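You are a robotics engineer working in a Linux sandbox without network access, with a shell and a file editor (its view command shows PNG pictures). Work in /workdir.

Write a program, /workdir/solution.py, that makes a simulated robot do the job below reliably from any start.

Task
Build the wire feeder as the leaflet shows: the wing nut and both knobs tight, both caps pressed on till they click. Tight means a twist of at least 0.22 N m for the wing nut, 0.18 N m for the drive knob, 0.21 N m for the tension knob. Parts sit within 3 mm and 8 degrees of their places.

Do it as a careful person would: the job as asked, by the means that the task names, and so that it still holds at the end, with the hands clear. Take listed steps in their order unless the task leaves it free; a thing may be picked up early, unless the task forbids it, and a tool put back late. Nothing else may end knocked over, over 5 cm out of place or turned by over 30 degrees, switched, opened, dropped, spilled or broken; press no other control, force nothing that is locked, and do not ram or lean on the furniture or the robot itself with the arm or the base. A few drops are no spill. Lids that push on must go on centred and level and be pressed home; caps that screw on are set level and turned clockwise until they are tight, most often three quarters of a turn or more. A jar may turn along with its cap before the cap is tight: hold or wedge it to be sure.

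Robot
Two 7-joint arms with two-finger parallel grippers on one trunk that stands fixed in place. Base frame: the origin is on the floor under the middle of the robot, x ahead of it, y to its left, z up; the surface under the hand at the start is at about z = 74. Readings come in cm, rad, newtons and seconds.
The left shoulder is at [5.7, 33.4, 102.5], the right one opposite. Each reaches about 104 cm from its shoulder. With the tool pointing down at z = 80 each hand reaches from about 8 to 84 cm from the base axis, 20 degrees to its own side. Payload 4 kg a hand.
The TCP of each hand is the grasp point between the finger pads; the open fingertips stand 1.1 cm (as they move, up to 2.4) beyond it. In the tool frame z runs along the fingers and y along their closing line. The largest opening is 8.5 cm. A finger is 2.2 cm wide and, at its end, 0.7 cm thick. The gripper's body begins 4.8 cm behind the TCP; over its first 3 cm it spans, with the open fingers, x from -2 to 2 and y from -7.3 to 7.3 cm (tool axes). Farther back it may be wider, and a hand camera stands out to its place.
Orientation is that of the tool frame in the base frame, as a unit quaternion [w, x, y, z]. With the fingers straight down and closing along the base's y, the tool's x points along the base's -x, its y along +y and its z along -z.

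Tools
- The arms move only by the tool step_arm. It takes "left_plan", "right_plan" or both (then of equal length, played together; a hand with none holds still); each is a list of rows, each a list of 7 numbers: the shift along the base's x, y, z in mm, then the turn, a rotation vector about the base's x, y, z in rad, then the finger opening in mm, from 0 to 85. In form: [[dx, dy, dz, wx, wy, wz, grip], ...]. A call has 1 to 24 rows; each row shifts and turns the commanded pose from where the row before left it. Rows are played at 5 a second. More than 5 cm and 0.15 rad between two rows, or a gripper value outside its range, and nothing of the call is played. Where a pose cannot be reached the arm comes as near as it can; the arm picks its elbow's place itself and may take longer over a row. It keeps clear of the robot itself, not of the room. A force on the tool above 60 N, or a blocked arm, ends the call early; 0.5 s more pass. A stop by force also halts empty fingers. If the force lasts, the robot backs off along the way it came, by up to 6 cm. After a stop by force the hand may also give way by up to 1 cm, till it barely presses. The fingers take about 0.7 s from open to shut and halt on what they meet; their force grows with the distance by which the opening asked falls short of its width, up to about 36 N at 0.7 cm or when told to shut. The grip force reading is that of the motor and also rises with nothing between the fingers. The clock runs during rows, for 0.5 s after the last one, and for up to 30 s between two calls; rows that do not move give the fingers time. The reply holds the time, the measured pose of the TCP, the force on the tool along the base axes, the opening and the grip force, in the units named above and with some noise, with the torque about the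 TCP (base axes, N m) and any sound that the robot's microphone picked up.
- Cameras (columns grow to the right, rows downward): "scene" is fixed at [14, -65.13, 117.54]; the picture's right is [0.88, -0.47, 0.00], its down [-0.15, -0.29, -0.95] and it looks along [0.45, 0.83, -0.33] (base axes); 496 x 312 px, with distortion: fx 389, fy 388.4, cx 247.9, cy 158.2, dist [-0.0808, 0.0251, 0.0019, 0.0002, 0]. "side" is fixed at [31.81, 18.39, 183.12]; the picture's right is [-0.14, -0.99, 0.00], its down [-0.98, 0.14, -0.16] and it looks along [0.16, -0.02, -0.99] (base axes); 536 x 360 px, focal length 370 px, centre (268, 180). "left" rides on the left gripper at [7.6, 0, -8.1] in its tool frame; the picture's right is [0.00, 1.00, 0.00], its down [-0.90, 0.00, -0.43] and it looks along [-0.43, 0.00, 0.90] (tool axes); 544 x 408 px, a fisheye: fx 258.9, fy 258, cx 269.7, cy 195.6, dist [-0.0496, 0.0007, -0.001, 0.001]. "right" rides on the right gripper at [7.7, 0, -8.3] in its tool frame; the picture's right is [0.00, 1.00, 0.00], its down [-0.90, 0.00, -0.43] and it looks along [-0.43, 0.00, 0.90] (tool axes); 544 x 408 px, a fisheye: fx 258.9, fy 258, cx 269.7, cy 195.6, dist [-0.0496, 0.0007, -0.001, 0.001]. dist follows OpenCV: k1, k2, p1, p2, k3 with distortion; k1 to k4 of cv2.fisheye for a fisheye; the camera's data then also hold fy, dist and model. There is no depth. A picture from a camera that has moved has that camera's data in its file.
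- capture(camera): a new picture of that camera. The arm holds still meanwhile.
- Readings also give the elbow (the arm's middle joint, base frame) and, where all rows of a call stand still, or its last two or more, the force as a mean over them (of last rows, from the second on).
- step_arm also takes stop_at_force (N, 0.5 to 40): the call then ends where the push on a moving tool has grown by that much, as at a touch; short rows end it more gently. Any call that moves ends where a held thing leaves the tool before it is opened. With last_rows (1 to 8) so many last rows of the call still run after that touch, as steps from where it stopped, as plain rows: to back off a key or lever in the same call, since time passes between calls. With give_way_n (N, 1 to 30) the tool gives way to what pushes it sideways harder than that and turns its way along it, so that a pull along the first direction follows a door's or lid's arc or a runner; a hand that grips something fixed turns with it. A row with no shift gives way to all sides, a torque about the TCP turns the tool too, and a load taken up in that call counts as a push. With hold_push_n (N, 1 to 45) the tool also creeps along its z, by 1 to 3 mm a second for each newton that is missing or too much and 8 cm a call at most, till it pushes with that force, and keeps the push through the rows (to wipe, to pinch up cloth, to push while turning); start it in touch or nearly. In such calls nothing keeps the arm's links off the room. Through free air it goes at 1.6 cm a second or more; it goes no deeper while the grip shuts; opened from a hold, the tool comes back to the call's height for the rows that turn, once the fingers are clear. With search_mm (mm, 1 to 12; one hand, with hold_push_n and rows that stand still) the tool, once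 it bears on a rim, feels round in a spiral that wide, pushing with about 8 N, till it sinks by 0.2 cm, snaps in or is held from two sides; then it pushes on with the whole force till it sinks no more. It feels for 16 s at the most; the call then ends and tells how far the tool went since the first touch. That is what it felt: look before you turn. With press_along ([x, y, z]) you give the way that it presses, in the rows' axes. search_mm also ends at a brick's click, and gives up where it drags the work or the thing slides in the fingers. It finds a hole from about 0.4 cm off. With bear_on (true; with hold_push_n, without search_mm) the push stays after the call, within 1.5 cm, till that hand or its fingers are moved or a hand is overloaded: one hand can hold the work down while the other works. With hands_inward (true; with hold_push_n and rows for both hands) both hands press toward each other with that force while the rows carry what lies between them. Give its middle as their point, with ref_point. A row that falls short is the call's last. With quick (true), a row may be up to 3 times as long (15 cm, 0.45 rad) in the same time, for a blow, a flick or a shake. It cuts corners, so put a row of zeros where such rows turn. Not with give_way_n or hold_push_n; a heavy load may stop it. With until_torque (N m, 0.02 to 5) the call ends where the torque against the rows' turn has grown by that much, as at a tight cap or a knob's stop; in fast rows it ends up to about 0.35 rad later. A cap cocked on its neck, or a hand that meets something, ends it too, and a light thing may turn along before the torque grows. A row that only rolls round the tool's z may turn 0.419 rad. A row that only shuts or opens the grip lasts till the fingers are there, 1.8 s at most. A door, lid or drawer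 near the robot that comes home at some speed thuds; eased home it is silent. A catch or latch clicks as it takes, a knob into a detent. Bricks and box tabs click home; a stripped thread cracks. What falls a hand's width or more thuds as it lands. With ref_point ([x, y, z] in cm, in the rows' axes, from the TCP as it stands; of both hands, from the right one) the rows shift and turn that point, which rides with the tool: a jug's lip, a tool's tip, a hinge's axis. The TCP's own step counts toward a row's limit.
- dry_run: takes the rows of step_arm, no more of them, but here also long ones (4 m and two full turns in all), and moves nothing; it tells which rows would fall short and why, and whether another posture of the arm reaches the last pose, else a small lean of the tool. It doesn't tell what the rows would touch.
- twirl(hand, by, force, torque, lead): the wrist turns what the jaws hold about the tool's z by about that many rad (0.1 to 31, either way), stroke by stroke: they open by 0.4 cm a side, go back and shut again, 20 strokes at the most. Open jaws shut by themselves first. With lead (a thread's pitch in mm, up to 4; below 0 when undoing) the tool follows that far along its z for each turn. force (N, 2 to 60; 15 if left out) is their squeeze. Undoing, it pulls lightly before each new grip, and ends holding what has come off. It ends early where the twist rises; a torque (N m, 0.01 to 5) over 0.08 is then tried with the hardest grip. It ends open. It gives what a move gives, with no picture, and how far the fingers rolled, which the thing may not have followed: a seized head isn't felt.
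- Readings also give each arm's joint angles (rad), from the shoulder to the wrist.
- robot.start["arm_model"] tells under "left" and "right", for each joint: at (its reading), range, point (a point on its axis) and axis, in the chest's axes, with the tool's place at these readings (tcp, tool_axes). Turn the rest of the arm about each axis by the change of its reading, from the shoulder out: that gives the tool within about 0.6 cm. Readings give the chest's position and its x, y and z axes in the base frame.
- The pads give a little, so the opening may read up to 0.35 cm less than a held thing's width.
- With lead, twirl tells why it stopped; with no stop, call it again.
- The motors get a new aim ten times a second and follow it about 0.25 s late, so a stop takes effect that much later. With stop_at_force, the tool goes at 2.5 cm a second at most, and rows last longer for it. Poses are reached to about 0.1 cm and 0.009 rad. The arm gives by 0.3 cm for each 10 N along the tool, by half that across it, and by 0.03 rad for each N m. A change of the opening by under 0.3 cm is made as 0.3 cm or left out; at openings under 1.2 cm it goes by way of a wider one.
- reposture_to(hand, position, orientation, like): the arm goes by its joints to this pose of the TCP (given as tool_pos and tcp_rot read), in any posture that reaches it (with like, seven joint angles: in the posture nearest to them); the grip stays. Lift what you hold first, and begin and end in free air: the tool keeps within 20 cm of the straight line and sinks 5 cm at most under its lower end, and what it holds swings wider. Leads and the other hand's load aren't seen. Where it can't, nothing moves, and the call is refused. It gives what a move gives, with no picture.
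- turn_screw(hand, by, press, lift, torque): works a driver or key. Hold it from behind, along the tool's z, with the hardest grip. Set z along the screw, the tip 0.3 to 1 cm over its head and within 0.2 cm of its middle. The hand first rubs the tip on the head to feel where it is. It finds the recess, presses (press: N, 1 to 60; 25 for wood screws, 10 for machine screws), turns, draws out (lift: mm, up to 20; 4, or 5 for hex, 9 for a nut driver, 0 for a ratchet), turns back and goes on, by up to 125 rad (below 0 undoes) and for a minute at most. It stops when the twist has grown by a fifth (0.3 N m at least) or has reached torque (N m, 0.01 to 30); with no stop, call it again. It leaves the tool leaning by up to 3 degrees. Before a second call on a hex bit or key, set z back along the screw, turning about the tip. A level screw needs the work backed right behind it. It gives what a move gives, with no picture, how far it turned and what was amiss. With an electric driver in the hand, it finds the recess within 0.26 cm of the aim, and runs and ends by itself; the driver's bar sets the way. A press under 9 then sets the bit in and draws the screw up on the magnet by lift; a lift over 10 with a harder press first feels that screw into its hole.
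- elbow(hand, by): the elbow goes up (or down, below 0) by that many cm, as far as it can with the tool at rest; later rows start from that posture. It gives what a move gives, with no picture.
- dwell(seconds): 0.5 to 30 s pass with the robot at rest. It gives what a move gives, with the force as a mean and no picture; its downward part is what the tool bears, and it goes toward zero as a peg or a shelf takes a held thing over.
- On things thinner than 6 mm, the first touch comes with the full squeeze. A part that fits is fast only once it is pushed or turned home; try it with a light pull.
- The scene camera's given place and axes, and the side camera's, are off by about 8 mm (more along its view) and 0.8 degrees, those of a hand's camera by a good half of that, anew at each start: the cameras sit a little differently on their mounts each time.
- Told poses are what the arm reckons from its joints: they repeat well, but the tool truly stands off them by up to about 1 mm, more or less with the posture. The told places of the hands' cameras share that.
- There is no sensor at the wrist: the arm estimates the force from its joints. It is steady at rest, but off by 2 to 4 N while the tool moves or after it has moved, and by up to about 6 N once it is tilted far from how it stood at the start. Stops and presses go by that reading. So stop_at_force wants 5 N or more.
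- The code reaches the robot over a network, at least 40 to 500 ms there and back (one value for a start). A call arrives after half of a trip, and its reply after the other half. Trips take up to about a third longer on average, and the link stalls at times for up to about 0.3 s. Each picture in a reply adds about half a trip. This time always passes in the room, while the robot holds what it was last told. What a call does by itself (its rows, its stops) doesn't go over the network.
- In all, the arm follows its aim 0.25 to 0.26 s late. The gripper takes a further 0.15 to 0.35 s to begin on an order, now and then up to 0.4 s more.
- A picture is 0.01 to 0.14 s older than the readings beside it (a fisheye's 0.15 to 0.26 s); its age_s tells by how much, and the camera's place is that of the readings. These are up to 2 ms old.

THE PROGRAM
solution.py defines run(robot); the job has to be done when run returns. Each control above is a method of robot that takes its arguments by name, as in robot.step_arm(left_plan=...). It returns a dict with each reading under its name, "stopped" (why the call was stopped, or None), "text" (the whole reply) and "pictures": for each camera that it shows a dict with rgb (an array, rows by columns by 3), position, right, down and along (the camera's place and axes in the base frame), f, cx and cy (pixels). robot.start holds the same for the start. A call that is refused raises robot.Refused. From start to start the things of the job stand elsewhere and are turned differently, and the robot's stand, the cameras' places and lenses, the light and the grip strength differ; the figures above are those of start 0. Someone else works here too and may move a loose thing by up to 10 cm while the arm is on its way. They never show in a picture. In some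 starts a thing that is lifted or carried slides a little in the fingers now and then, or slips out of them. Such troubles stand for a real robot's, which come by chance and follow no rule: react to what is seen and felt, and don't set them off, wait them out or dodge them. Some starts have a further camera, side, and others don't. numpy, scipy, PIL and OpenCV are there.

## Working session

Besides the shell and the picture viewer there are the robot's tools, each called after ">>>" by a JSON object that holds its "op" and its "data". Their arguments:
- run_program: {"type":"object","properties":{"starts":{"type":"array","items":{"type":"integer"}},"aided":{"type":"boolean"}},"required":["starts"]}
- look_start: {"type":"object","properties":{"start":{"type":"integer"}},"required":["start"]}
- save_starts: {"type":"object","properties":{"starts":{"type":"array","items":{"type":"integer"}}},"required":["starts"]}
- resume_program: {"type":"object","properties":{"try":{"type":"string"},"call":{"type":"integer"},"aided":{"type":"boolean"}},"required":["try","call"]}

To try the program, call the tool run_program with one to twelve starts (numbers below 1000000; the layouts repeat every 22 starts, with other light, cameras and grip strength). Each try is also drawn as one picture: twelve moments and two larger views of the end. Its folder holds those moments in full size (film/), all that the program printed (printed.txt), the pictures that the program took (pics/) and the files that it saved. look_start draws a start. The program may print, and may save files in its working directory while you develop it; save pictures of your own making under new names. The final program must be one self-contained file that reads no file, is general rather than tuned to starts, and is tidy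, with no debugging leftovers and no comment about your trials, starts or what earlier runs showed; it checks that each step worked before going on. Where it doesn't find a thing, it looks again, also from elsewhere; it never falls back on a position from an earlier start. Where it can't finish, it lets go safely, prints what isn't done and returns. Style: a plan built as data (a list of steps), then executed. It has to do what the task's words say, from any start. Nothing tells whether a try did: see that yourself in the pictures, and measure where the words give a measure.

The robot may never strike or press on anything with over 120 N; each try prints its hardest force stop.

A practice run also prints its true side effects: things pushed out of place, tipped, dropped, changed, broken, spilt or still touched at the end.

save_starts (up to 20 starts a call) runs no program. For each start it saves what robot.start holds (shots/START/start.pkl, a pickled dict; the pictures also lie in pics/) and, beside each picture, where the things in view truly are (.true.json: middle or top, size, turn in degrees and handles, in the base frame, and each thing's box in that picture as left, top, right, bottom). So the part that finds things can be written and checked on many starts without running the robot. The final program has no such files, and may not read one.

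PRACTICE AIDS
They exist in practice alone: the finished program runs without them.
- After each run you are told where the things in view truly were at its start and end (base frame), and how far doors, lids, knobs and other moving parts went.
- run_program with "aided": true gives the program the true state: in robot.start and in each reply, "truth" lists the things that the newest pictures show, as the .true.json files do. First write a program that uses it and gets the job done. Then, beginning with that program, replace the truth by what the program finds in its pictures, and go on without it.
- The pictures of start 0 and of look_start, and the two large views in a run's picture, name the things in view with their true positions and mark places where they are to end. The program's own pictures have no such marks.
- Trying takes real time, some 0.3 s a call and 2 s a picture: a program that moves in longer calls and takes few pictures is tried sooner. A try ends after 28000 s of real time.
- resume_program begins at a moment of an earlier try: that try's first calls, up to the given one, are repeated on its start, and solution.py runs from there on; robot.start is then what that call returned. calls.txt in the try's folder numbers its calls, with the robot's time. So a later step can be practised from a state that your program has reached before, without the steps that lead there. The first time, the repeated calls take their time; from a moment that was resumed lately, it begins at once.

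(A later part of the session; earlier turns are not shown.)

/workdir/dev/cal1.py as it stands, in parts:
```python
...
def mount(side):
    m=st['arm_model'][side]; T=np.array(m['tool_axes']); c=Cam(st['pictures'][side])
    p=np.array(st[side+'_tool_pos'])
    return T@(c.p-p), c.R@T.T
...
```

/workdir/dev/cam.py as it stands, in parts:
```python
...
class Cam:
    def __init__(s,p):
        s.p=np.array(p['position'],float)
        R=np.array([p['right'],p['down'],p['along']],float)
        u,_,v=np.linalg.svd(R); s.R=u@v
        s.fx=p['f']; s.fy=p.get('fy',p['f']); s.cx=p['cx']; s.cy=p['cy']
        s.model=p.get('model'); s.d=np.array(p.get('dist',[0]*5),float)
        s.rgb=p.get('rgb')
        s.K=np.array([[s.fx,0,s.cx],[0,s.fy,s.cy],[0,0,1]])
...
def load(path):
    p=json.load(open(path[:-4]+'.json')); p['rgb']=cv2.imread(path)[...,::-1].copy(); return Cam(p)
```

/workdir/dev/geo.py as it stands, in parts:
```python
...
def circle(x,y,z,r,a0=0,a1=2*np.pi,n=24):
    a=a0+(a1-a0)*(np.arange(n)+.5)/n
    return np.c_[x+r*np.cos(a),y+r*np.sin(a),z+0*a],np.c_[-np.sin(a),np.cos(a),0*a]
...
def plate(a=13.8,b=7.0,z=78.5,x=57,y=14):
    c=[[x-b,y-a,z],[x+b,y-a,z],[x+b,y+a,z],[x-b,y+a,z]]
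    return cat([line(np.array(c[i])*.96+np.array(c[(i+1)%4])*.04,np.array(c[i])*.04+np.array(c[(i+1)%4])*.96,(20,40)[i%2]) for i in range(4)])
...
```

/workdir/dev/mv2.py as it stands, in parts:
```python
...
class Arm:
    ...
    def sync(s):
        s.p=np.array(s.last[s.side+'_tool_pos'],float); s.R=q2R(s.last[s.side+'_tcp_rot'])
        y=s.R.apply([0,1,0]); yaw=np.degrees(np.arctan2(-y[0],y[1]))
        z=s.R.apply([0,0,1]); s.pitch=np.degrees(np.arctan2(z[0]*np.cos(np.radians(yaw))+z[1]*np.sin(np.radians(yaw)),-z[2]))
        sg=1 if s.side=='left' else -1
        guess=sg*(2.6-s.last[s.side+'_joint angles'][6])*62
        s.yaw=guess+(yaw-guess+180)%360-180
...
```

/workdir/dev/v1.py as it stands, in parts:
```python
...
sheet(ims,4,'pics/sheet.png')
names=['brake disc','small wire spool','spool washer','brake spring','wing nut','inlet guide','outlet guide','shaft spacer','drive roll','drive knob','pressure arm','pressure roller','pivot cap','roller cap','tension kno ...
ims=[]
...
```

View /workdir/pics/sheet.png

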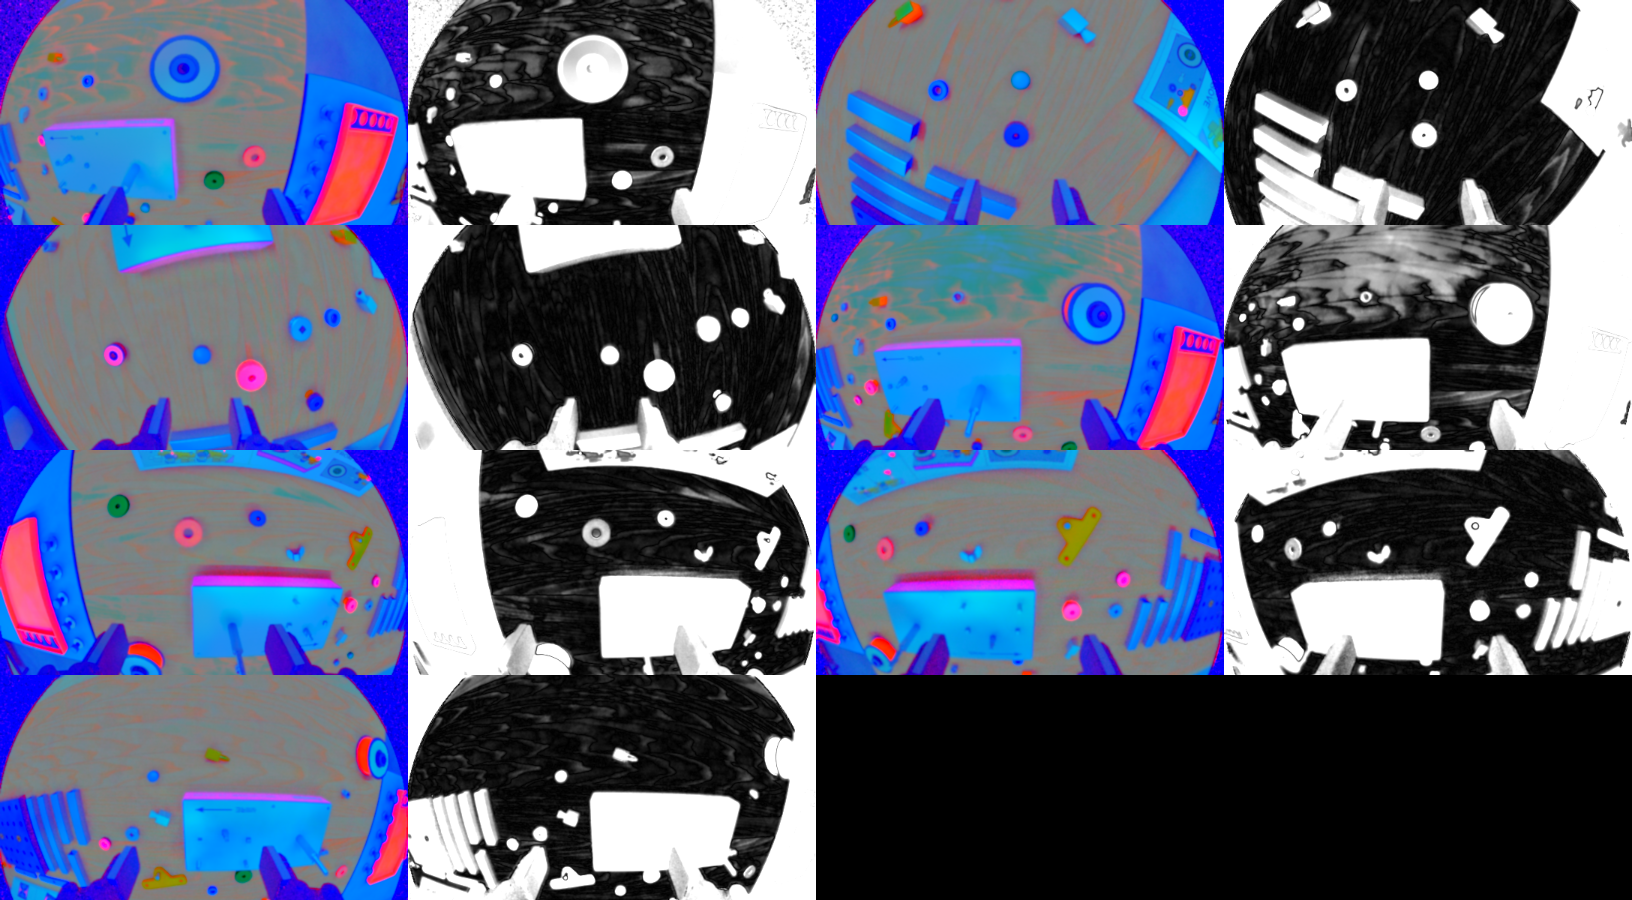

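```bash
mkdir -p /workdir/src; cd /workdir; cat > src/a_head.py <<'EOF'
"""Builds the wire feeder of the leaflet from the loose parts on the table.

Lengths are in cm, forces in N, torques in N m and angles in degrees. A pose is a 4 x 4 matrix.
"""
from dataclasses import dataclass
from functools import cached_property, lru_cache

import cv2
import numpy as np
from scipy.ndimage import gaussian_filter1d
from scipy.optimize import least_squares
from scipy.spatial import ConvexHull
from scipy.spatial.transform import Rotation

TABLE = 74.0          # height of the table top
PLATE = 4.8           # height of the feeder's top plate over the table


class Trouble(Exception):
    """A step did not work out as it should."""


# ---------------------------------------------------------------- poses

def shift(x=0.0, y=0.0, z=0.0):
    pose = np.eye(4)
    pose[:3, 3] = x, y, z
    return pose


def turn(x=0.0, y=0.0, z=0.0):
    """A turn by this rotation vector."""
    pose = np.eye(4)
    pose[:3, :3] = cv2.Rodrigues(np.radians([x, y, z]))[0]
    return pose


def inverse(pose):
    return np.linalg.inv(pose)


def carried(pose, points):
    return np.asarray(points) @ pose[:3, :3].T + pose[:3, 3]


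def heading(pose):
    """The turn about the vertical of a pose whose y axis is level."""
    return np.degrees(np.arctan2(-pose[0, 1], pose[1, 1]))


def wrapped(angle, period=360):
    return (angle + period / 2) % period - period / 2


def length(vector):
    return np.linalg.norm(vector, axis=-1)


def unit(vector):
    return vector / (length(vector)[..., None] + 1e-12)

EOF
cat > src/b_shapes.py <<'EOF'

# ---------------------------------------------------------------- shapes

def ring(radius, z, x=0.0, y=0.0):
    angle = np.radians(np.arange(0, 360, 12))
    return np.c_[x + radius * np.cos(angle), y + radius * np.sin(angle), np.full(len(angle), z)]


def turned(*profile, at=(0.0, 0.0)):
    """Corners of a solid of revolution; the profile lists (radius, height)."""
    return np.vstack([ring(radius, z, *at) for radius, z in profile])


def cylinder(radius, bottom, top, at=(0.0, 0.0)):
    return turned((radius, bottom), (radius, top), at=at)


def prism(outline, bottom, top):
    return np.array([(x, y, z) for z in (bottom, top) for x, y in outline], float)


def box(xs, ys, zs):
    return prism([(x, y) for x in xs for y in ys], *zs)


def square(side, z):
    return np.array([(-1, -1, 0), (1, -1, 0), (1, 1, 0), (-1, 1, 0)]) * side / 2 + (0, 0, z)


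class Shape:
    """Convex solids, each given by its corners, with loops (rims of holes) drawn on their faces.

    A loop runs anticlockwise when seen from outside.
    """

    def __init__(self, solids, loops=(), spacing=0.15):
        self.solids, self.loops, self.spacing = solids, loops, spacing
        self.corners = np.vstack(solids)
        self.middle = (self.corners.min(0) + self.corners.max(0)) / 2
        self.hulls = [ConvexHull(solid) for solid in solids]
        self.planes = [np.unique(hull.equations.round(6), axis=0) for hull in self.hulls]

    def contains(self, points):
        return np.any([(points @ p[:, :3].T + p[:, 3]).max(1) < -0.01 for p in self.planes], axis=0)

    def hides(self, points, eye, margin=-0.02):
        """Which points lie behind this shape, grown by the margin, as seen from the eye."""
        hidden = np.zeros(len(points), bool)
        for planes in self.planes:
            outside = points @ planes[:, :3].T + planes[:, 3] - margin
            rate = (eye - points) @ planes[:, :3].T + 1e-12
            crossing = -outside / rate
            enter = np.where(rate < 0, crossing, 0).max(1).clip(0)
            hidden |= enter < np.where(rate > 0, crossing, 1).min(1).clip(None, 1)
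        return hidden

    @cached_property
    def edges(self):
        """Points along all edges, with their directions and the normals of the two faces."""
        lines = []
        for hull in self.hulls:
            normals = hull.equations[:, :3]
            for i, others in enumerate(hull.neighbors):
                for k, j in enumerate(others):
                    if i < j and normals[i] @ normals[j] < 0.9999:
                        ends = hull.points[np.delete(hull.simplices[i], k)]
                        lines.append((*ends, normals[i], normals[j]))
        for loop in self.loops:
            normal = unit(np.cross(loop[1] - loop[0], loop[2] - loop[1]))
            lines += [(a, b, normal, normal) for a, b in zip(loop, np.roll(loop, 1, 0))]
        samples = []
        for a, b, first, second in lines:
            count = max(1, round(length(b - a) / self.spacing))
            samples += [(a + (b - a) * (i + 0.5) / count, unit(b - a), first, second) for i in range(count)]
        point, along, first, second = np.array(samples).transpose(1, 0, 2)
        step, cosine = 0.05 * (first - second), (first * second).sum(1)
        flush = (self.contains(point + step) | self.contains(point - step)) & (cosine < 0.5)
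        flush &= ~self.contains(point + 0.05 * (first + second))
        keep = ~flush & ~self.contains(point)
        sharp = (cosine < 0.75) | (cosine > 0.9999)
        return point[keep], along[keep], first[keep], second[keep], sharp[keep]

    def outline(self, eye):
        """Points and directions of the edges that show from the eye."""
        point, along, first, second, sharp = self.edges
        sight = unit(eye - point)
        facing = (sight * first).sum(1) > 0, (sight * second).sum(1) > 0
        shown = np.where(sharp, facing[0] | facing[1], facing[0] != facing[1])
        point, along = point[shown], along[shown]
        free = ~self.hides(point, eye)
        return point[free], along[free]


@dataclass
class Part:
    """A part in its own frame: z runs up its bore from the face that it rests on."""
    name: str
    shape: Shape
    tint: tuple           # its colour: logarithms of red over green and of blue over green
    width: float          # between the fingers, which close along its y
    tip: float            # height of the fingertips over its underside
    period: float = 0     # it looks the same after this turn about z; 0 if it is round
    hold: tuple = (0, 0)  # where it is gripped


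def washer_shape(radius, height, bore, *more):
    loops = [ring(r, height) for r in (bore, *more)] + [ring(r, 0)[::-1] for r in (bore, *more)]
    return Shape([cylinder(radius, 0, height)], loops)


def knob_shape(stem, head, neck, height, bore):
    return Shape([cylinder(stem, 0, neck), cylinder(head, neck, height)], [ring(bore, height), ring(bore, 0)[::-1]])


def cap_shape(radius, height, bore):
    dome = turned((radius, 0), (radius, height - 0.35), (0.85 * radius, height - 0.17), (0.5 * radius, height - 0.04),
                  (0.1, height))
    return Shape([dome], [ring(bore, 0)[::-1]])


def guide_shape(*spout):
    """A block with a round spout; its profile lists (radius, x)."""
    tube = carried(shift(z=1.6) @ turn(y=90), turned(*spout))
    return Shape([box((-1.1, 1.1), (-0.8, 0.8), (0, 2.6)), tube], [square(0.85, 0)[::-1]])


def wing_nut_shape():
    wing = prism([(0.7, 0.1), (0.8, 0.1), (1.8, 1.05), (1.8, 1.8), (1.6, 2.0), (1.3, 2.0), (0.7, 1.1)], -0.15, 0.15)
    wings = [carried(turn(z=angle) @ turn(x=90), wing) for angle in (90, -90)]
    return Shape([cylinder(0.8, 0, 1.1), *wings])


def arm_shape():
    """The origin lies in the hole for the stud; the hole for the pivot pin lies along -x."""
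    bar = prism([(-9.8, -0.8), (-9.5, -1.1), (0.8, -1.1), (1.1, -0.8), (1.1, 0.8), (0.8, 1.1), (-9.5, 1.1),
                 (-9.8, 0.8)], 0, 1)
    tab = prism([(-6.7, -1.1), (-5.5, -3.8), (-4.9, -4.3), (-4.1, -4.3), (-3.5, -3.8), (-2.3, -1.1)], 0, 1)
    return Shape([bar, tab, cylinder(0.5, 1, 3, at=(-4.5, -3.3))], [ring(0.44, 1), ring(0.44, 1, x=-8.7)], 0.25)


DISC = Part('brake disc', washer_shape(2.2, 1.0, 0.85), (0.34, -0.33), 4.4, 0.15)
SPOOL = Part('spool', Shape([cylinder(5, 0, 0.4), cylinder(4.4, 0.4, 3.8), cylinder(5, 3.8, 4.2), cylinder(1.7, 4.2, 5.8)],
                            [ring(4.25, 4.2), ring(2.15, 4.2), ring(0.85, 5.8)], 0.4), (0.04, -0.04), 3.4, 4.45)
WASHER = Part('spool washer', washer_shape(1.8, 1.0, 0.45), (-0.57, -0.43), 3.6, 0.15)
SPRING = Part('brake spring', washer_shape(0.88, 2.0, 0.62), (0.05, -0.08), 1.75, 0.5)
WING_NUT = Part('wing nut', wing_nut_shape(), (0.03, -0.06), 3.6, 0.8, 180)
INLET = Part('inlet guide', guide_shape((0.3, -1.1), (0.75, -2.5)), (0.02, -0.07), 1.6, 1.3, 360)
OUTLET = Part('outlet guide', guide_shape((0.5, 1.1), (0.5, 2.1), (0.25, 2.9)), (0.2, -0.7), 1.6, 1.3, 360)
SPACER = Part('shaft spacer', washer_shape(1.1, 1.0, 0.65), (-0.19, 0.34), 2.2, 0.15)
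ROLL = Part('drive roll', Shape([cylinder(1.5, 0, 1.2)], [square(0.85, 1.2), square(0.85, 0)[::-1]], 0.1),
            (0.0, 0.0), 3.0, 0.15, 90)
DRIVE_KNOB = Part('drive knob', knob_shape(0.75, 1.3, 1.4, 2.8, 0.33), (0.0, 0.0), 2.6, 1.5)
ARM = Part('pressure arm', arm_shape(), (0.21, -1.0), 2.2, 0.15, 360, (-0.55, 0))
ROLLER = Part('pressure roller', washer_shape(1.45, 1.2, 0.55, 1.15), (0.3, -0.08), 2.9, 0.2)
PIVOT_CAP = Part('pivot cap', cap_shape(1.0, 1.55, 0.4), (-0.05, 0.05), 2.0, 0.2)
ROLLER_CAP = Part('roller cap', cap_shape(0.85, 1.4, 0.5), (-0.74, 0.0), 1.7, 0.2)
TENSION_KNOB = Part('tension knob', knob_shape(0.85, 1.6, 1.5, 3.0, 0.42), (0.9, -0.09), 3.2, 1.6)
PARTS = (DISC, SPOOL, WASHER, SPRING, WING_NUT, INLET, OUTLET, SPACER, ROLL, DRIVE_KNOB, ARM, ROLLER, PIVOT_CAP,
         ROLLER_CAP, TENSION_KNOB)

# The feeder's frame: the origin is in the middle of its top plate, and the wire runs along x.
SPINDLE, INLET_PEG, OUTLET_PEG = (-7.5, 0), (2.8, 0), (11.2, 0)
SHAFT, PIVOT_PIN, ROLLER_PIN, STUD = (7.0, -1.55), (2.8, 4.85), (7.0, 1.55), (11.5, 4.85)
TOP_PLATE = Shape([box((-13.8, 13.8), (-7, 7), (-0.01, 0))], spacing=0.7)
PINS = Shape([cylinder(0.77, 0, 6.7, SPINDLE), cylinder(0.39, 6.7, 11.2, SPINDLE), cylinder(0.6, 0, 1, SHAFT),
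              cylinder(0.4, 1, 3.3, SHAFT), cylinder(0.4, 0, 1.9, PIVOT_PIN), cylinder(0.38, 0, 2.4, STUD),
              box((2.4, 3.2), (-0.4, 0.4), (0, 0.85)), box((10.8, 11.6), (-0.4, 0.4), (0, 0.85))], spacing=0.3)
HOUSING = Shape([box((-14, 14), (-7.2, 7.2), (-PLATE, 0))], spacing=1.0)


def fingertip(opening):
    """How far the fingertips stand beyond the TCP; they swing on links as they open."""
    return np.sqrt(5.71 ** 2 - (opening / 2 - 0.55) ** 2) - 3.25


@lru_cache(maxsize=None)
def finger_shape(opening):
    """Both fingers with their links, in the tool frame."""
    inner, tip = opening / 2, fingertip(opening)
    pad = np.vstack([box((-1.1, 1.1), (inner, inner + 0.75), (tip - 1, tip)),
                     box((-1.1, 1.1), (inner, inner + 1.4), (tip - 3.8, tip - 1))])
    link = np.vstack([box((-1.4, 1.4), (inner, inner + 2.3), (tip - 4.6, tip - 3.8)),
                      box((-1.9, 1.9), (1, min(7.3, inner + 4.6)), (-7.5, -5.8))])
    return Shape([solid * (1, side, 1) for solid in (pad, link) for side in (1, -1)], spacing=0.4)


HAND = Shape([box((-2, 2), (-4.3, 4.3), (-10, -4.8)), cylinder(4.0, -31, -10), box((-5.6, -2), (-3, 3), (-11.8, -8.2)),
              box((2, 9.6), (-1.6, 1.6), (-11.5, -7.5)), box((2, 7.6), (-4.5, 4.5), (-16, -13.8))], spacing=0.8)

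EOF
cat > src/c_vision.py <<'EOF'

# ---------------------------------------------------------------- vision

WOOD_TINT = np.array([0.18, -0.31])     # the table is the colour reference in every picture
FINGER_ROW = 225                        # the gripper fills the picture below this row
SLIDE, LIFT, SPIN, LEAN = (0, 1), (2,), (5,), (3, 4)     # freedoms of a fit


def nudge(change):
    return shift(*change[:3]) @ turn(*change[3:])


def nudged(pose, change, pivot):
    """The pose, moved by a shift and a turn (base axes) about the pivot."""
    return shift(*pivot) @ nudge(change) @ shift(*-pivot) @ pose


class View:
    """A picture of a hand's fisheye camera, with the tool's pose and opening at that moment."""

    def __init__(self, picture, tool, opening, mount):
        self.rgb, self.tool, self.opening = np.asarray(picture['rgb']), tool, opening
        self.focal, self.centre = np.array([picture['f'], picture['fy']]), np.array([picture['cx'], picture['cy']])
        self.dist = np.array(picture['dist'], float)
        axes = np.transpose([picture[key] for key in ('right', 'down', 'along')])
        self.told = shift(*picture['position'])
        self.told[:3, :3] = Rotation.from_matrix(axes).as_matrix()
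        self.mounted(mount)

    def mounted(self, mount):
        """Corrects the told place of the camera by how it sits on its mount."""
        self.camera = self.told @ nudge(mount)
        self.eye = self.camera[:3, 3]
        return self

    def project(self, points):
        local = (np.asarray(points) - self.eye) @ self.camera[:3, :3]
        radius = length(local[..., :2]) + 1e-12
        angle = np.arctan2(radius, local[..., 2])
        bent = angle * np.polyval([*self.dist[::-1], 1], angle ** 2)
        return local[..., :2] * (bent / radius)[..., None] * self.focal + self.centre

    def back_project(self, pixel, z):
        flat = cv2.fisheye.undistortPoints(((pixel - self.centre) / self.focal)[None, None], np.eye(3), self.dist)
        ray = self.camera[:3, :3] @ [*flat[0, 0], 1]
        return self.eye + ray * (z - self.eye[2]) / min(ray[2], -0.01)

    def scale(self, point):
        """Pixels to a centimetre."""
        return self.focal[0] / length(point - self.eye)

    def in_frame(self, pixels, last_row=400):
        row = pixels[..., 1]
        return (length(pixels - self.centre) < 0.98 * self.focal[0]) & (row > 3) & (row < last_row)

    @staticmethod
    def sample(image, pixels):
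        pixels = pixels.astype(np.float32)
        return cv2.remap(image, pixels[..., 0], pixels[..., 1], cv2.INTER_LINEAR)

    @cached_property
    def tones(self):
        """For each pixel: its tint, and its brightness over the table's, as logarithms."""
        smooth = cv2.GaussianBlur(self.rgb.astype(np.float32), (0, 0), 0.8)
        red, green, blue = np.log(smooth + 6).transpose(2, 0, 1)
        tones = np.dstack([red - green, blue - green, green])
        wood = (length(tones[..., :2] - WOOD_TINT) < 0.2) & (green > 3.8) & (smooth[..., 0] < 245)
        if wood.sum() > 500:
            tones -= np.median(tones[wood], axis=0) - (*WOOD_TINT, 0)
        glaring = (smooth[..., 0] > 245) & (smooth[..., 2] < 238) & (tones[..., 1] < -0.08)
        tones[glaring, 0] = tones[glaring, 0].clip(WOOD_TINT[0])
        glaring &= smooth[..., 1] > 245
        tones[glaring, 1] = tones[glaring, 1].clip(None, WOOD_TINT[1])
        return tones

    @cached_property
    def things(self):
        """1 where the picture shows something other than bare table."""
        differs = length((self.tones[..., :2] - WOOD_TINT) / (0.09, 0.14)) > 1
        return cv2.morphologyEx(differs.astype(np.uint8), cv2.MORPH_OPEN, np.ones((2, 2)))

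    @cached_property
    def slopes(self):
        smooth = cv2.GaussianBlur(np.log(self.rgb.astype(np.float32) + 30), (0, 0), 0.7)
        mixed = np.dstack([smooth.mean(2), 1.5 * (smooth[..., 0] - smooth[..., 1]), 1.5 * (smooth[..., 2] - smooth[..., 1])])
        return [cv2.Sobel(mixed, cv2.CV_32F, *order, scale=1 / 8) for order in ((1, 0), (0, 1))]

    @cached_property
    def light(self):
        return (self.rgb.astype(np.float32) / 255) ** 2.2

    def edges_of(self, shape, pose, others=()):
        """The shape's edge points that show, with their pixels and their normals in the picture."""
        point, along = shape.outline(carried(inverse(pose), self.eye))
        point, along = carried(pose, point), along @ pose[:3, :3].T
        pixel = self.project(point)
        shown = self.in_frame(pixel)
        for other, place in [(finger_shape(round(self.opening, 1)), self.tool), (PALM, self.tool), *others]:
            back = inverse(place)
            shown &= ~other.hides(carried(back, point), carried(back, self.eye), 0.12)
        normal = unit(self.project(point + 0.01 * along) - pixel)[:, ::-1] * (1, -1)
        return point[shown], pixel[shown], normal[shown]

    def edge_strength(self, pixel, normal, offsets=np.zeros((1, 2))):
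        """How clearly, from 0 to 1, these edges show in the picture at each offset."""
        dx, dy = (self.sample(slope, pixel + offsets[:, None]) for slope in self.slopes)
        nx, ny = normal[:, :1], normal[:, 1:]
        across = (length(dx * nx + dy * ny) - length(dy * nx - dx * ny)).clip(0)
        return (across / (across + 0.035)).mean(1)

    def nearest_edges(self, pixel, normal, reach):
        """Where the picture's edges cross these normals, and which ones were found."""
        steps = np.arange(-reach - 1.5, reach + 1.51, 0.25)
        line = pixel[:, None] + normal[:, None] * steps[:, None]
        tangent = normal[:, None, ::-1] * (1, -1)
        profile = sum(self.sample(self.light, line + side * tangent) for side in (-0.7, 0, 0.7)) / 3
        slope = length(gaussian_filter1d(profile, 2.5, axis=1, order=1)) * 4
        left, middle, right = slope[:, 5:-7], slope[:, 6:-6], slope[:, 7:-5]
        peaks = (middle >= left) & (middle > right)
        best = (peaks * middle / (1 + (steps[6:-6] / reach) ** 2)).argmax(1)
        left, middle, right, found = (a[np.arange(len(pixel)), best] for a in (left, middle, right, peaks))
        offset = steps[6:-6][best] + 0.125 * ((left - right) / (left - 2 * middle + right - 1e-9)).clip(-1, 1)
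        return pixel + normal * offset[:, None], found & (middle > 0.03 * profile.mean((1, 2)) + 0.002)

    def fit(self, shape, pose, freedoms, others=(), reaches=(3, 2, 1.5, 1.5), stiffness=0.3):
        """Moves the shape by these freedoms till its edges lie on the picture's."""
        basis = np.eye(6)[list(freedoms)] * (1, 1, 1, 20, 20, 20)
        start, total = pose, np.zeros(len(basis))
        pivot = carried(pose, shape.middle)
        for reach in reaches:
            point, pixel, normal = self.edges_of(shape, pose, others)
            if len(point) < 8:
                break
            target, found = self.nearest_edges(pixel, normal, reach)
            error = ((target - pixel) * normal).sum(1)
            moved = [self.project(carried(nudged(np.eye(4), 0.01 * row, pivot), point)) for row in basis]
            rates = np.transpose([((m - pixel) * normal).sum(1) / 0.01 for m in moved])
            step = np.zeros(len(basis))
            for _ in range(6):
                weight = found / (1 + ((error - rates @ step) / (0.3 * reach)) ** 2)
                step = np.linalg.solve(rates.T * weight @ rates + stiffness * np.eye(len(basis)),
                                       rates.T * weight @ error - stiffness * total)
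            total += step
            pose = nudged(start, total @ basis, pivot)
        return pose

    def silhouette(self, shape, pose):
        mask = np.zeros(self.rgb.shape[:2], np.uint8)
        for solid in shape.solids:
            hull = cv2.convexHull((self.project(carried(pose, solid)) * 16).astype(np.int32))
            cv2.fillConvexPoly(mask, hull, 1, shift=4)
        return mask

    def likeness(self, part, pose, others=()):
        """From 0 to 1: how well the part's edges and colour agree with the picture."""
        _, pixel, normal = self.edges_of(part.shape, pose, others)
        inside = self.silhouette(part.shape, pose)
        for other, place in [(finger_shape(round(self.opening, 1)), self.tool), *others]:
            inside &= 1 - self.silhouette(other, place)
        inside = cv2.erode(inside, np.ones((3, 3))) > 0
        if len(pixel) < 8 or inside.sum() < 8:
            return 0.0
        return self.edge_strength(pixel, normal)[0] * tint_match(part, self.tones[inside][:, :2].mean(0))

    def stands_out(self, part, pose):
        """From 0 to 1: how well the part fills a patch of something that has bare table round it."""
        inside = self.silhouette(part.shape, pose)
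        if not inside.any():
            return 0.0
        gap = cv2.distanceTransform(1 - inside, cv2.DIST_L2, 3)
        around = (gap > 1.5) & (gap < 2.5 + 0.4 * self.scale(pose[:3, 3]))
        return self.things[inside > 0].mean() * (1 - self.things[around].mean())

    def search(self, shape, poses, radius, others=(), keep=3):
        """Slides the shape over the picture from each pose; gives the likeliest poses."""
        results = []
        for pose in poses:
            _, pixel, normal = self.edges_of(shape, pose, others)
            if len(pixel) < 8:
                continue
            middle = carried(pose, shape.middle)
            reach = radius * self.scale(middle)
            steps = np.linspace(-reach, reach, 2 * min(10, int(reach / 1.2) + 1) + 1)
            offsets = np.dstack(np.meshgrid(steps, steps)).reshape(-1, 2)
            every = len(pixel) // 60 + 1
            strength = self.edge_strength(pixel[::every], normal[::every], offsets)
            moved = self.back_project(self.project(middle) + offsets[strength.argmax()], middle[2])
            results.append((strength.max(), shift(*moved - middle) @ pose))
        return [pose for _, pose in sorted(results, key=lambda result: -result[0])[:keep]]

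    def match(self, part, spot, attitudes, radius=0.8):
        """The best score and pose for the part lying on the table near the spot."""
        best = (0.0, None)
        for attitude in attitudes:
            period = part.period if abs(attitude[2, 2]) > 0.99 else 360
            poses = [turn(z=yaw) @ attitude for yaw in np.arange(0, period or 1, 15)]
            poses = [shift(*spot[:2] - carried(pose, part.shape.middle)[:2], TABLE) @ pose for pose in poses]
            for pose in self.search(part.shape, poses, radius):
                pose = self.fit(part.shape, pose, SLIDE + SPIN if period else SLIDE)
                best = max(best, (self.likeness(part, pose) * self.stands_out(part, pose), pose), key=lambda b: b[0])
        return best

    def blobs(self):
        """Place, area and tint of each patch that is small enough to be a part."""
        closed = cv2.morphologyEx(self.things, cv2.MORPH_CLOSE, np.ones((3, 3)))
        contours, tree = cv2.findContours(closed, cv2.RETR_CCOMP, cv2.CHAIN_APPROX_NONE)
        for contour, links in zip(contours, tree[0]):
            moments = cv2.moments(contour)
            if links[3] >= 0 or moments['m00'] < 30 or not self.in_frame(contour[:, 0], 300).all():
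                continue
            spot = self.back_project(np.array([moments['m10'], moments['m01']]) / moments['m00'], TABLE + 1)
            area = moments['m00'] / self.scale(spot) ** 2
            if 1 < area < 130:
                inside = cv2.drawContours(np.zeros_like(closed), [contour], 0, 1, -1) & self.things
                yield spot, area, self.tones[inside > 0][:, :2].mean(0)


def tint_match(part, tint):
    """From 0 to 1: whether this tint may be the part's, which glare can pale."""
    own = np.array(part.tint)
    strength = np.clip(tint @ own / (own @ own + 1e-6), 0.55, 1.25)
    return float(np.exp(-(length(tint - strength * own) / (0.2 + 0.1 * length(own))) ** 4))


def resting(part, pitch=0.0, roll=0.0):
    """The part, tipped over by these angles and set on a surface at height 0."""
    pose = turn(y=pitch) @ turn(x=roll)
    return shift(z=-carried(pose, part.shape.corners)[:, 2].min()) @ pose


def calibrate(views, feeder):
    """Finds how the camera sits on its mount, and the feeder's pose, from the edges of the top plate."""
    values = np.zeros(9)
    spread = np.array([0.5, 0.5, 0.8, 0.6, 0.6, 0.6, 2, 2, 5])

    def placed(values):
        return feeder @ shift(*values[6:8]) @ turn(z=values[8])

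    def errors(values):
        pose = placed(values)
        return np.concatenate([((view.mounted(values[:6]).project(carried(pose, point)) - target) * normal).sum(1)
                               for view, point, target, normal in matches] + [0.5 * values / spread])

    for reach in (14, 8, 4, 2, 1.5):
        matches = []
        for view in views:
            point, pixel, normal = view.mounted(values[:6]).edges_of(TOP_PLATE, placed(values), [(PINS, placed(values))])
            if len(point):
                target, found = view.nearest_edges(pixel, normal, reach)
                matches.append((view, carried(inverse(placed(values)), point[found]), target[found], normal[found]))
        values = least_squares(errors, values, loss='cauchy', f_scale=0.2 * reach).x
    return values[:6], placed(values), np.median(np.abs(errors(values)))

EOF
sed -i 's/^HAND = Shape(\[box((-2, 2), (-4.3, 4.3), (-10, -4.8)), cylinder/PALM = Shape([box((-2, 2), (-4.3, 4.3), (-10, -4.8))])\nHAND = Shape([*PALM.solids, cylinder/' src/b_shapes.py
cat > dev/lib.py <<'EOF'
import sys,pickle,glob,time,json
for f in sorted(glob.glob('/workdir/src/[a-y]_*.py')): exec(compile(open(f).read(),f,'exec'))
np.set_printoptions(precision=2,suppress=True,linewidth=170)
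STARTS=(1,2,3,6,7,9,11,13,17,18)
def toolpose(r,s):
    T=shift(*r[s+'_tool_pos']); q=r[s+'_tcp_rot']; T[:3,:3]=Rotation.from_quat([*q[1:],q[0]]).as_matrix(); return T
def mkview(d,mount=np.zeros(6)): return View(d['pic'],toolpose(d['read'],d['side']),d['read'][d['side']+'_width'],mount)
def data(i): return pickle.load(open(f'/workdir/data/data{i}.pkl','rb'))
def tname(p): return 'small wire spool' if p.name=='spool' else p.name
def sheet(ims,w,f='/workdir/pics/sheet.png'):
    ims=list(ims); ims+=[ims[0]*0]*(-len(ims)%w)
    cv2.imwrite(f,np.vstack([np.hstack(ims[i:i+w]) for i in range(0,len(ims),w)]))
def crop(v,X,half,n=160,pix=(),text=''):
    u=v.project(X); k=n/(2*half*v.scale(np.array(X)))
    M=np.array([[k,0,n/2-k*u[0]],[0,k,n/2-k*u[1]]])
    im=cv2.warpAffine(np.ascontiguousarray(v.rgb[...,::-1]),M,(n,n),flags=cv2.INTER_CUBIC)
    for P,col in zip(pix,((255,0,255),(0,255,255),(255,255,0))):
        for p in P: cv2.circle(im,tuple(np.round((M@[*p,1])*4).astype(int)),2,col,-1,cv2.LINE_AA,2)
    cv2.putText(im,text,(2,11),0,.38,(0,0,0),3); cv2.putText(im,text,(2,11),0,.38,(255,255,255),1)
    return im
def truepose(p,t):
    yaw=t['yaw']
    if p is WING_NUT and t['tilt']>45: R=turn(z=yaw+90)@turn(y=-90)
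    elif p is WING_NUT: R=turn(z=yaw+90)
    else: R=turn(z=yaw)
    return shift(*t['centre'])@R@shift(*-p.shape.middle)
EOF
cat > dev/t_cal.py <<'EOF'
exec(open('/workdir/dev/lib.py').read())
out={}
for i in STARTS:
    D=data(i); b=[t for d in D for t in d['truth'] if t['name']=='feeder base'][0]
    F=shift(*b['centre'][:2],TABLE+PLATE)@turn(z=b['yaw'])
    for s in('left','right'):
        V=[mkview(d) for d in D if d['side']==s and d['tag'] in('cal','survey')]
        t=time.time(); m,f,e=calibrate(V,F@shift(.4,-.3)@turn(z=1)); m2,f2,e2=calibrate(V[4:],F@shift(-.4,.3))
        print(i,s[0],m,f[:2,3]-F[:2,3],round(heading(f)+90,2),round(e,3),'|',m2-m,f2[:2,3]-F[:2,3],round(heading(f2)+90,2),round(e2,3),round(time.time()-t,1)); out[i,s]=m,f
pickle.dump(out,open('/workdir/data/cal.pkl','wb'))
EOF
python3 dev/t_cal.py
```

```text
1 l [ 0.15 -0.28  0.81 -0.27  0.31 -0.74] [-0.04  0.22] 0.29 0.261 | [ 0.18  0.02 -0.    0.02 -0.43  0.77] [-0.04  0.23] -0.59 0.18 0.5
1 r [-0.45  0.04 -0.18 -0.3   0.06  0.44] [0.06 0.03] -0.17 0.248 | [ 2.08  0.11  0.   -0.15 -6.54 13.47] [ 0.93 -1.18] -15.12 0.109 0.4
2 l [-0.38 -0.04 -0.26 -0.52 -0.14 -0.18] [-0.11 -0.13] 0.17 0.183 | [-0.02  0.05 -0.    0.11  0.02  0.12] [-0.1  -0.12] 0.06 0.118 0.3
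2 r [-0.24  0.08  0.53  0.22 -0.25  0.08] [-0.06 -0.06] 0.02 0.123 | [ 0.02  0.06  0.01  0.11 -0.03 -0.05] [-0.06 -0.05] 0.05 0.105 0.3
3 l [ 0.39 -0.27  0.68  0.22  0.52 -0.32] [ 0.07 -0.03] -0.04 0.19 | [-0.02  0.04  0.05  0.13 -0.02  0.36] [ 0.07 -0.04] -0.36 0.143 0.4
3 r [ 0.17 -0.02  0.29  0.44 -0.12 -0.04] [ 0.05 -0.13] -0.19 0.138 | [-0.02 -0.   -0.01 -0.01  0.03 -0.04] [ 0.06 -0.14] -0.14 0.136 0.4
6 l [ 0.23 -0.03 -0.41 -0.3   0.28 -0.19] [-0.12 -0.02] 0.02 0.169 | [-0.23 -0.02 -0.   -0.03  0.43  0.24] [-0.12  0.01] 0.01 0.168 0.4
6 r [-0.27 -0.25  0.19  0.11  0.63 -0.08] [-0.05  0.06] -0.08 0.199 | [ 0.   -0.03 -0.04 -0.09 -0.04  0.21] [-0.04  0.03] -0.28 0.131 0.4
7 l [-0.04 -0.02  0.4   0.03  0.14 -0.21] [-0.06  0.05] 0.03 0.222 | [-0.04 -0.   -0.01 -0.    0.09  0.15] [-0.05  0.07] -0.09 0.187 0.4
7 r [ 0.04 -0.4   0.57 -0.36  0.33  0.11] [-0.07  0.27] 0.05 0.266 | [-0.1   0.12 -0.05  0.14  0.26  0.04] [-0.05  0.22] 0.02 0.266 0.8
9 l [-0.15 -0.41 -0.22 -0.5   0.04 -0.65] [0.07 0.03] 0.15 0.222 | [ 0.23  0.13  0.03  0.3  -0.56  0.55] [0.07 0.09] -0.55 0.175 0.4
9 r [ 0.13 -0.17 -0.3  -0.49  0.36 -0.18] [0.02 0.05] -0.16 0.275 | [ 0.05 -0.01 -0.04 -0.07 -0.1   0.2 ] [0.03 0.03] -0.49 0.209 0.4
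11 l [0.31 0.71 0.71 0.28 0.38 0.09] [-0.05 -0.01] -0.06 0.264 | [-0.11 -0.05  0.02 -0.05  0.21  0.03] [-0.03 -0.01] -0.05 0.156 0.4
11 r [ 0.29 -0.26  0.1  -0.36  0.2  -0.  ] [-0.03  0.08] -0.06 0.205 | [ 0.04  0.11 -0.04  0.16 -0.07 -0.05] [-0.02  0.04] -0.02 0.183 0.4
13 l [-0.25  0.34 -0.   -0.07  0.11 -0.17] [0.02 0.03] 0.05 0.168 | [ 0.1  -0.06 -0.02 -0.14 -0.21  0.09] [0.02 0.04] -0.14 0.111 0.3
13 r [ 0.33  0.72 -1.5   0.55 -0.12 -0.  ] [-0.02 -0.02] 0.01 0.163 | [  4.71   1.85   0.82   0.18 -16.99  36.38] [-0.05 -0.03] -40.13 0.097 0.4
17 l [-0.17 -0.37 -0.38  0.4  -0.08  0.08] [0.03 0.09] 0.1 0.178 | [-0.05  0.13 -0.03  0.22  0.25 -0.85] [0.05 0.14] 0.92 0.132 0.4
17 r [ 0.13 -0.22 -0.41 -0.07 -0.06 -0.02] [0.   0.06] -0.02 0.159 | [ 0.01 -0.   -0.02 -0.01 -0.09  0.31] [0.01 0.03] -0.34 0.138 0.3
18 l [-0.5   0.55 -1.03  0.01  0.3  -0.4 ] [-0.15 -0.15] 0.1 0.189 | [ 0.14 -0.03 -0.04 -0.08 -0.35  0.34] [-0.14 -0.13] -0.34 0.126 0.4
18 r [ 0.6   0.16  0.34 -0.26 -0.29  0.25] [-0.05 -0.01] -0.02 0.229 | [-0.21 -0.06 -0.02 -0.1   0.46 -0.31] [-0.05 -0.02] 0.43 0.211 0.4
```

```bash
cd /workdir; cat > dev/t_match.py <<'EOF'
exec(open('/workdir/dev/lib.py').read())
cal=pickle.load(open('/workdir/data/cal.pkl','rb')); rng=np.random.default_rng(0)
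def atts(p): return [resting(p,-90)] if p is WING_NUT else [resting(p)]
ims={}; R={}
t0=time.time()
for i in STARTS:
    for d in data(i):
        p=[p for p in PARTS if tname(p)==d['tag']]; t=[t for t in d['truth'] if t['name']==d['tag']]
        if not p or not t: continue
        p=p[0]; t=t[0]; m,f=cal[i,d['side']]; v=mkview(d,m); T=truepose(p,t); spot=np.array(t['centre'])+rng.uniform(-.4,.4,3)
        if v.project(spot)[1]>215: continue
        s,P=v.match(p,spot,atts(p))
        if P is None: print('none',i,p.name); continue
        oth=(0,'')
        if len(sys.argv)>1:
          inside=v.silhouette(p.shape,T)>0; tint=v.tones[inside][:,:2].mean(0)
          for q in PARTS:
            if q is not p and q is not SPOOL and tint_match(q,tint)>.1: oth=max(oth,(round(v.match(q,spot,atts(q))[0],2),q.name))
        e=carried(P,p.shape.middle)-t['centre']; dy=wrapped(heading(P)-heading(T),360 if p is WING_NUT else p.period) if p.period else 0
        R.setdefault(p.name,[]).append((s,e[0],e[1],dy,oth[0],oth[1],i))
        ims.setdefault(p.name,[]).append((s,crop(v,carried(P,p.shape.middle),np.ptp(p.shape.corners,axis=0).max()*.55+.4,200,[v.edges_of(p.shape,P)[1]],f'{i} {s:.2f} {oth[0]} {oth[1][-6:]}')))
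print(time.time()-t0)
for n,r in R.items():
    a=np.array([x[:5] for x in r],float); w=min(r,key=lambda x:x[0]-x[4])
    print(n.ljust(16),'score',np.percentile(a[:,0],[0,10,50]),'xy',a[:,1:3].mean(0),a[:,1:3].std(0),abs(a[:,1:3]).max().round(2),'yaw',a[:,3].std().round(1),abs(a[:,3]).max().round(1),'worst',round(w[0],2),w[4:])
sheet([x[1] for n in ims for L in [sorted(ims[n],key=lambda x:x[0])] for x in (L[0],L[len(L)//2],L[-1])],9)
EOF
python3 dev/t_match.py 1
```

```text
none 11 brake spring
81.77417492866516
drive knob       score [0.61 0.63 0.66] xy [-0.   -0.05] [0.18 0.08] 0.35 yaw 0.0 0.0 worst 0.67 (np.float64(0.64), 'drive roll', 7)
brake disc       score [0.55 0.58 0.63] xy [-0.04 -0.01] [0.09 0.11] 0.22 yaw 0.0 0.0 worst 0.55 (np.float64(0.07), 'outlet guide', 6)
wing nut         score [0.44 0.48 0.52] xy [-0.03 -0.02] [0.15 0.14] 0.4 yaw 1.4 4.0 worst 0.49 (np.float64(0.22), 'brake spring', 13)
spool            score [0.05 0.52 0.62] xy [ 0.   -0.05] [0.14 0.17] 0.74 yaw 0.0 0.0 worst 0.05 (np.float64(0.07), 'inlet guide', 7)
spool washer     score [0.75 0.77 0.79] xy [-0.   -0.01] [0.11 0.12] 0.32 yaw 0.0 0.0 worst 0.76 (np.float64(0.02), 'roller cap', 3)
drive roll       score [0.55 0.58 0.63] xy [-0.02  0.02] [0.11 0.11] 0.24 yaw 4.4 18.1 worst 0.71 (np.float64(0.73), 'drive knob', 6)
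pivot cap        score [0.52 0.56 0.66] xy [ 0.04 -0.04] [0.07 0.12] 0.25 yaw 0.0 0.0 worst 0.52 (np.float64(0.42), 'brake spring', 11)
brake spring     score [0.48 0.49 0.55] xy [-0.01 -0.  ] [0.1  0.12] 0.32 yaw 0.0 0.0 worst 0.57 (np.float64(0.6), 'pivot cap', 18)
pressure roller  score [0.54 0.56 0.62] xy [ 0.01 -0.03] [0.07 0.11] 0.22 yaw 0.0 0.0 worst 0.54 (np.float64(0.25), 'tension knob', 11)
roller cap       score [0.6  0.68 0.79] xy [ 0.05 -0.02] [0.11 0.07] 0.32 yaw 0.0 0.0 worst 0.6 (np.float64(0.04), 'spool washer', 17)
inlet guide      score [0.39 0.41 0.48] xy [-0.07 -0.02] [0.09 0.08] 0.29 yaw 0.7 1.3 worst 0.39 (np.float64(0.21), 'pressure roller', 2)
outlet guide     score [0.4  0.46 0.57] xy [-0.   -0.01] [0.08 0.12] 0.23 yaw 0.9 2.1 worst 0.4 (np.float64(0.09), 'brake disc', 17)
tension knob     score [0.52 0.64 0.73] xy [ 0.04 -0.03] [0.14 0.08] 0.35 yaw 0.0 0.0 worst 0.52 (0, '', 13)
shaft spacer     score [0.7  0.71 0.74] xy [ 0.03 -0.03] [0.09 0.07] 0.3 yaw 0.0 0.0 worst 0.72 (np.float64(0.51), 'pivot cap', 3)
pressure arm     score [0.24 0.26 0.6 ] xy [-0.02  0.01] [0.16 0.14] 0.34 yaw 3.9 9.9 worst 0.24 (np.float64(0.11), 'outlet guide', 17)
```

View /workdir/pics/sheet.png

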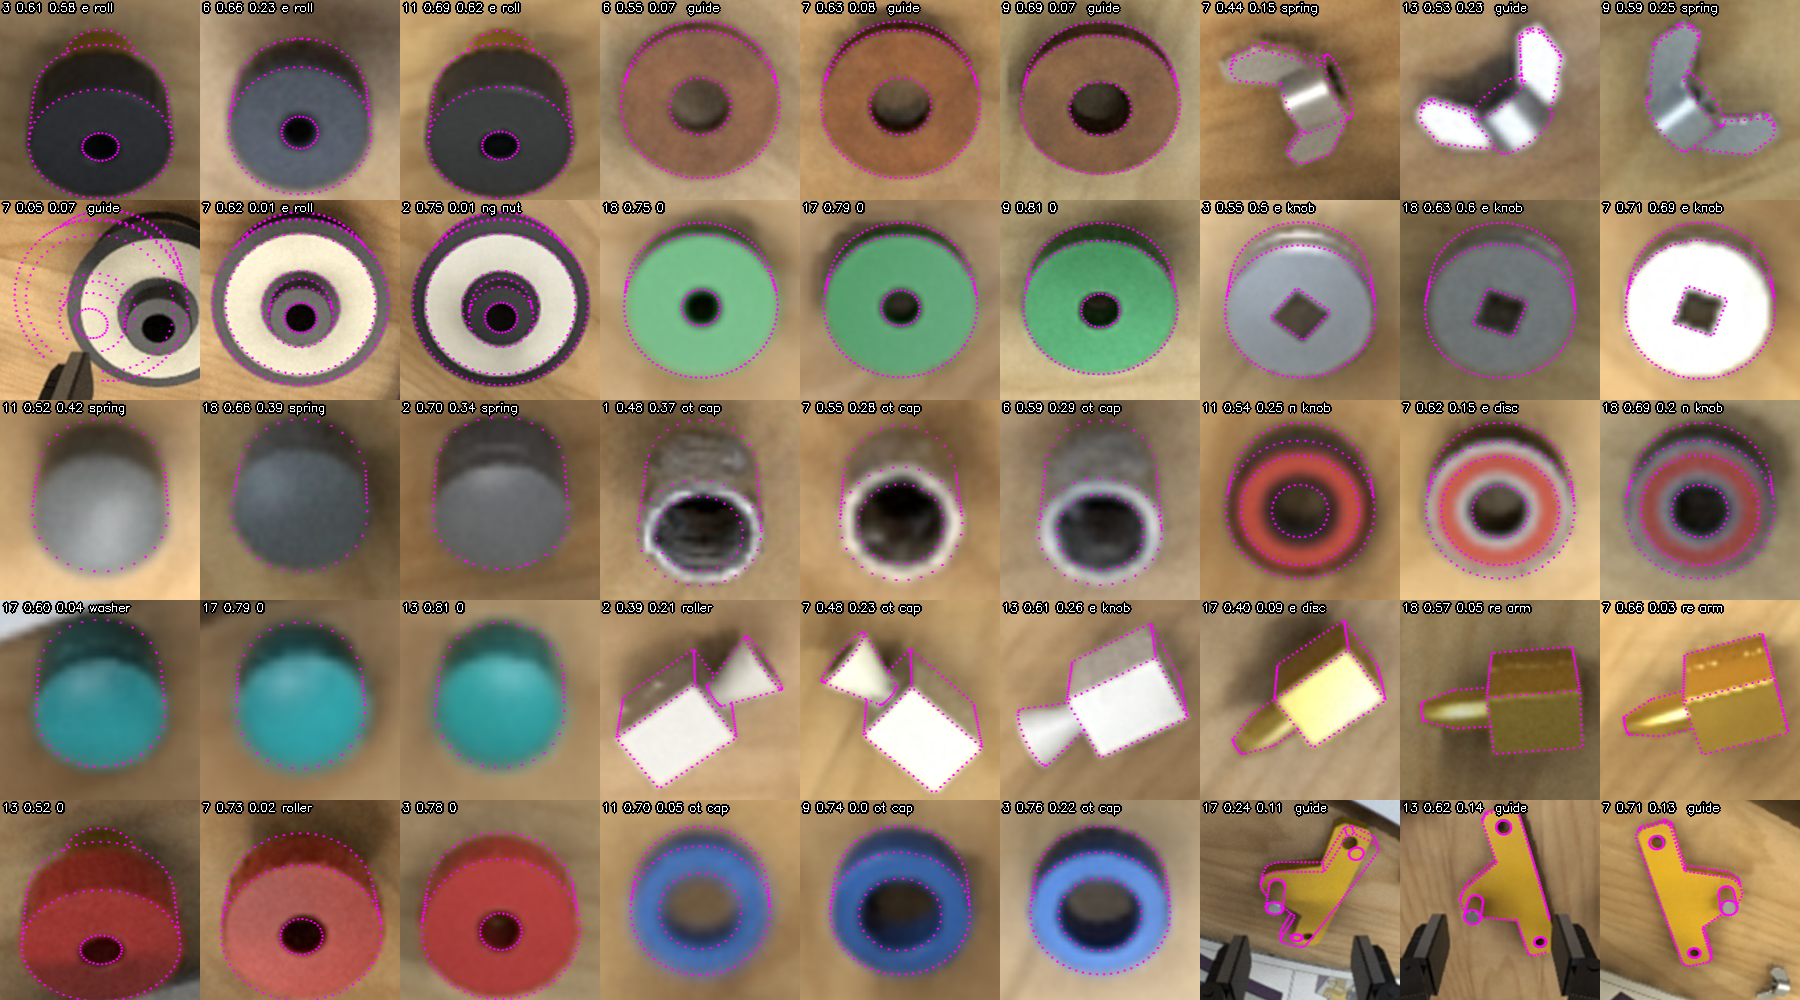

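```bash
cd /workdir; cat > dev/t_fing.py <<'EOF'
exec(open('/workdir/dev/lib.py').read())
cal=pickle.load(open('/workdir/data/cal.pkl','rb'))
ims=[]
for i in (2,11,13,18):
    D=data(i)
    for tag in('cal','shaft spacer'):
        d=[d for d in D if d['tag']==tag][0]; m,f=cal[i,d['side']]; v=mkview(d,m); v.rgb=((v.rgb/255)**.6*255).astype(np.uint8)
        S=finger_shape(round(v.opening,2)); P=v.project(carried(v.tool,S.outline(carried(inverse(v.tool),v.eye))[0]))
        for sg in(-1,1):
            ims.append(crop(v,carried(v.tool,[0,sg*(v.opening/2+.4),fingertip(v.opening)-1.5]),3.2,400,[P],f'{i} {d["side"]} {v.opening}'))
sheet(ims,4)
EOF
python3 dev/t_fing.py
```

```text
(no output)
```

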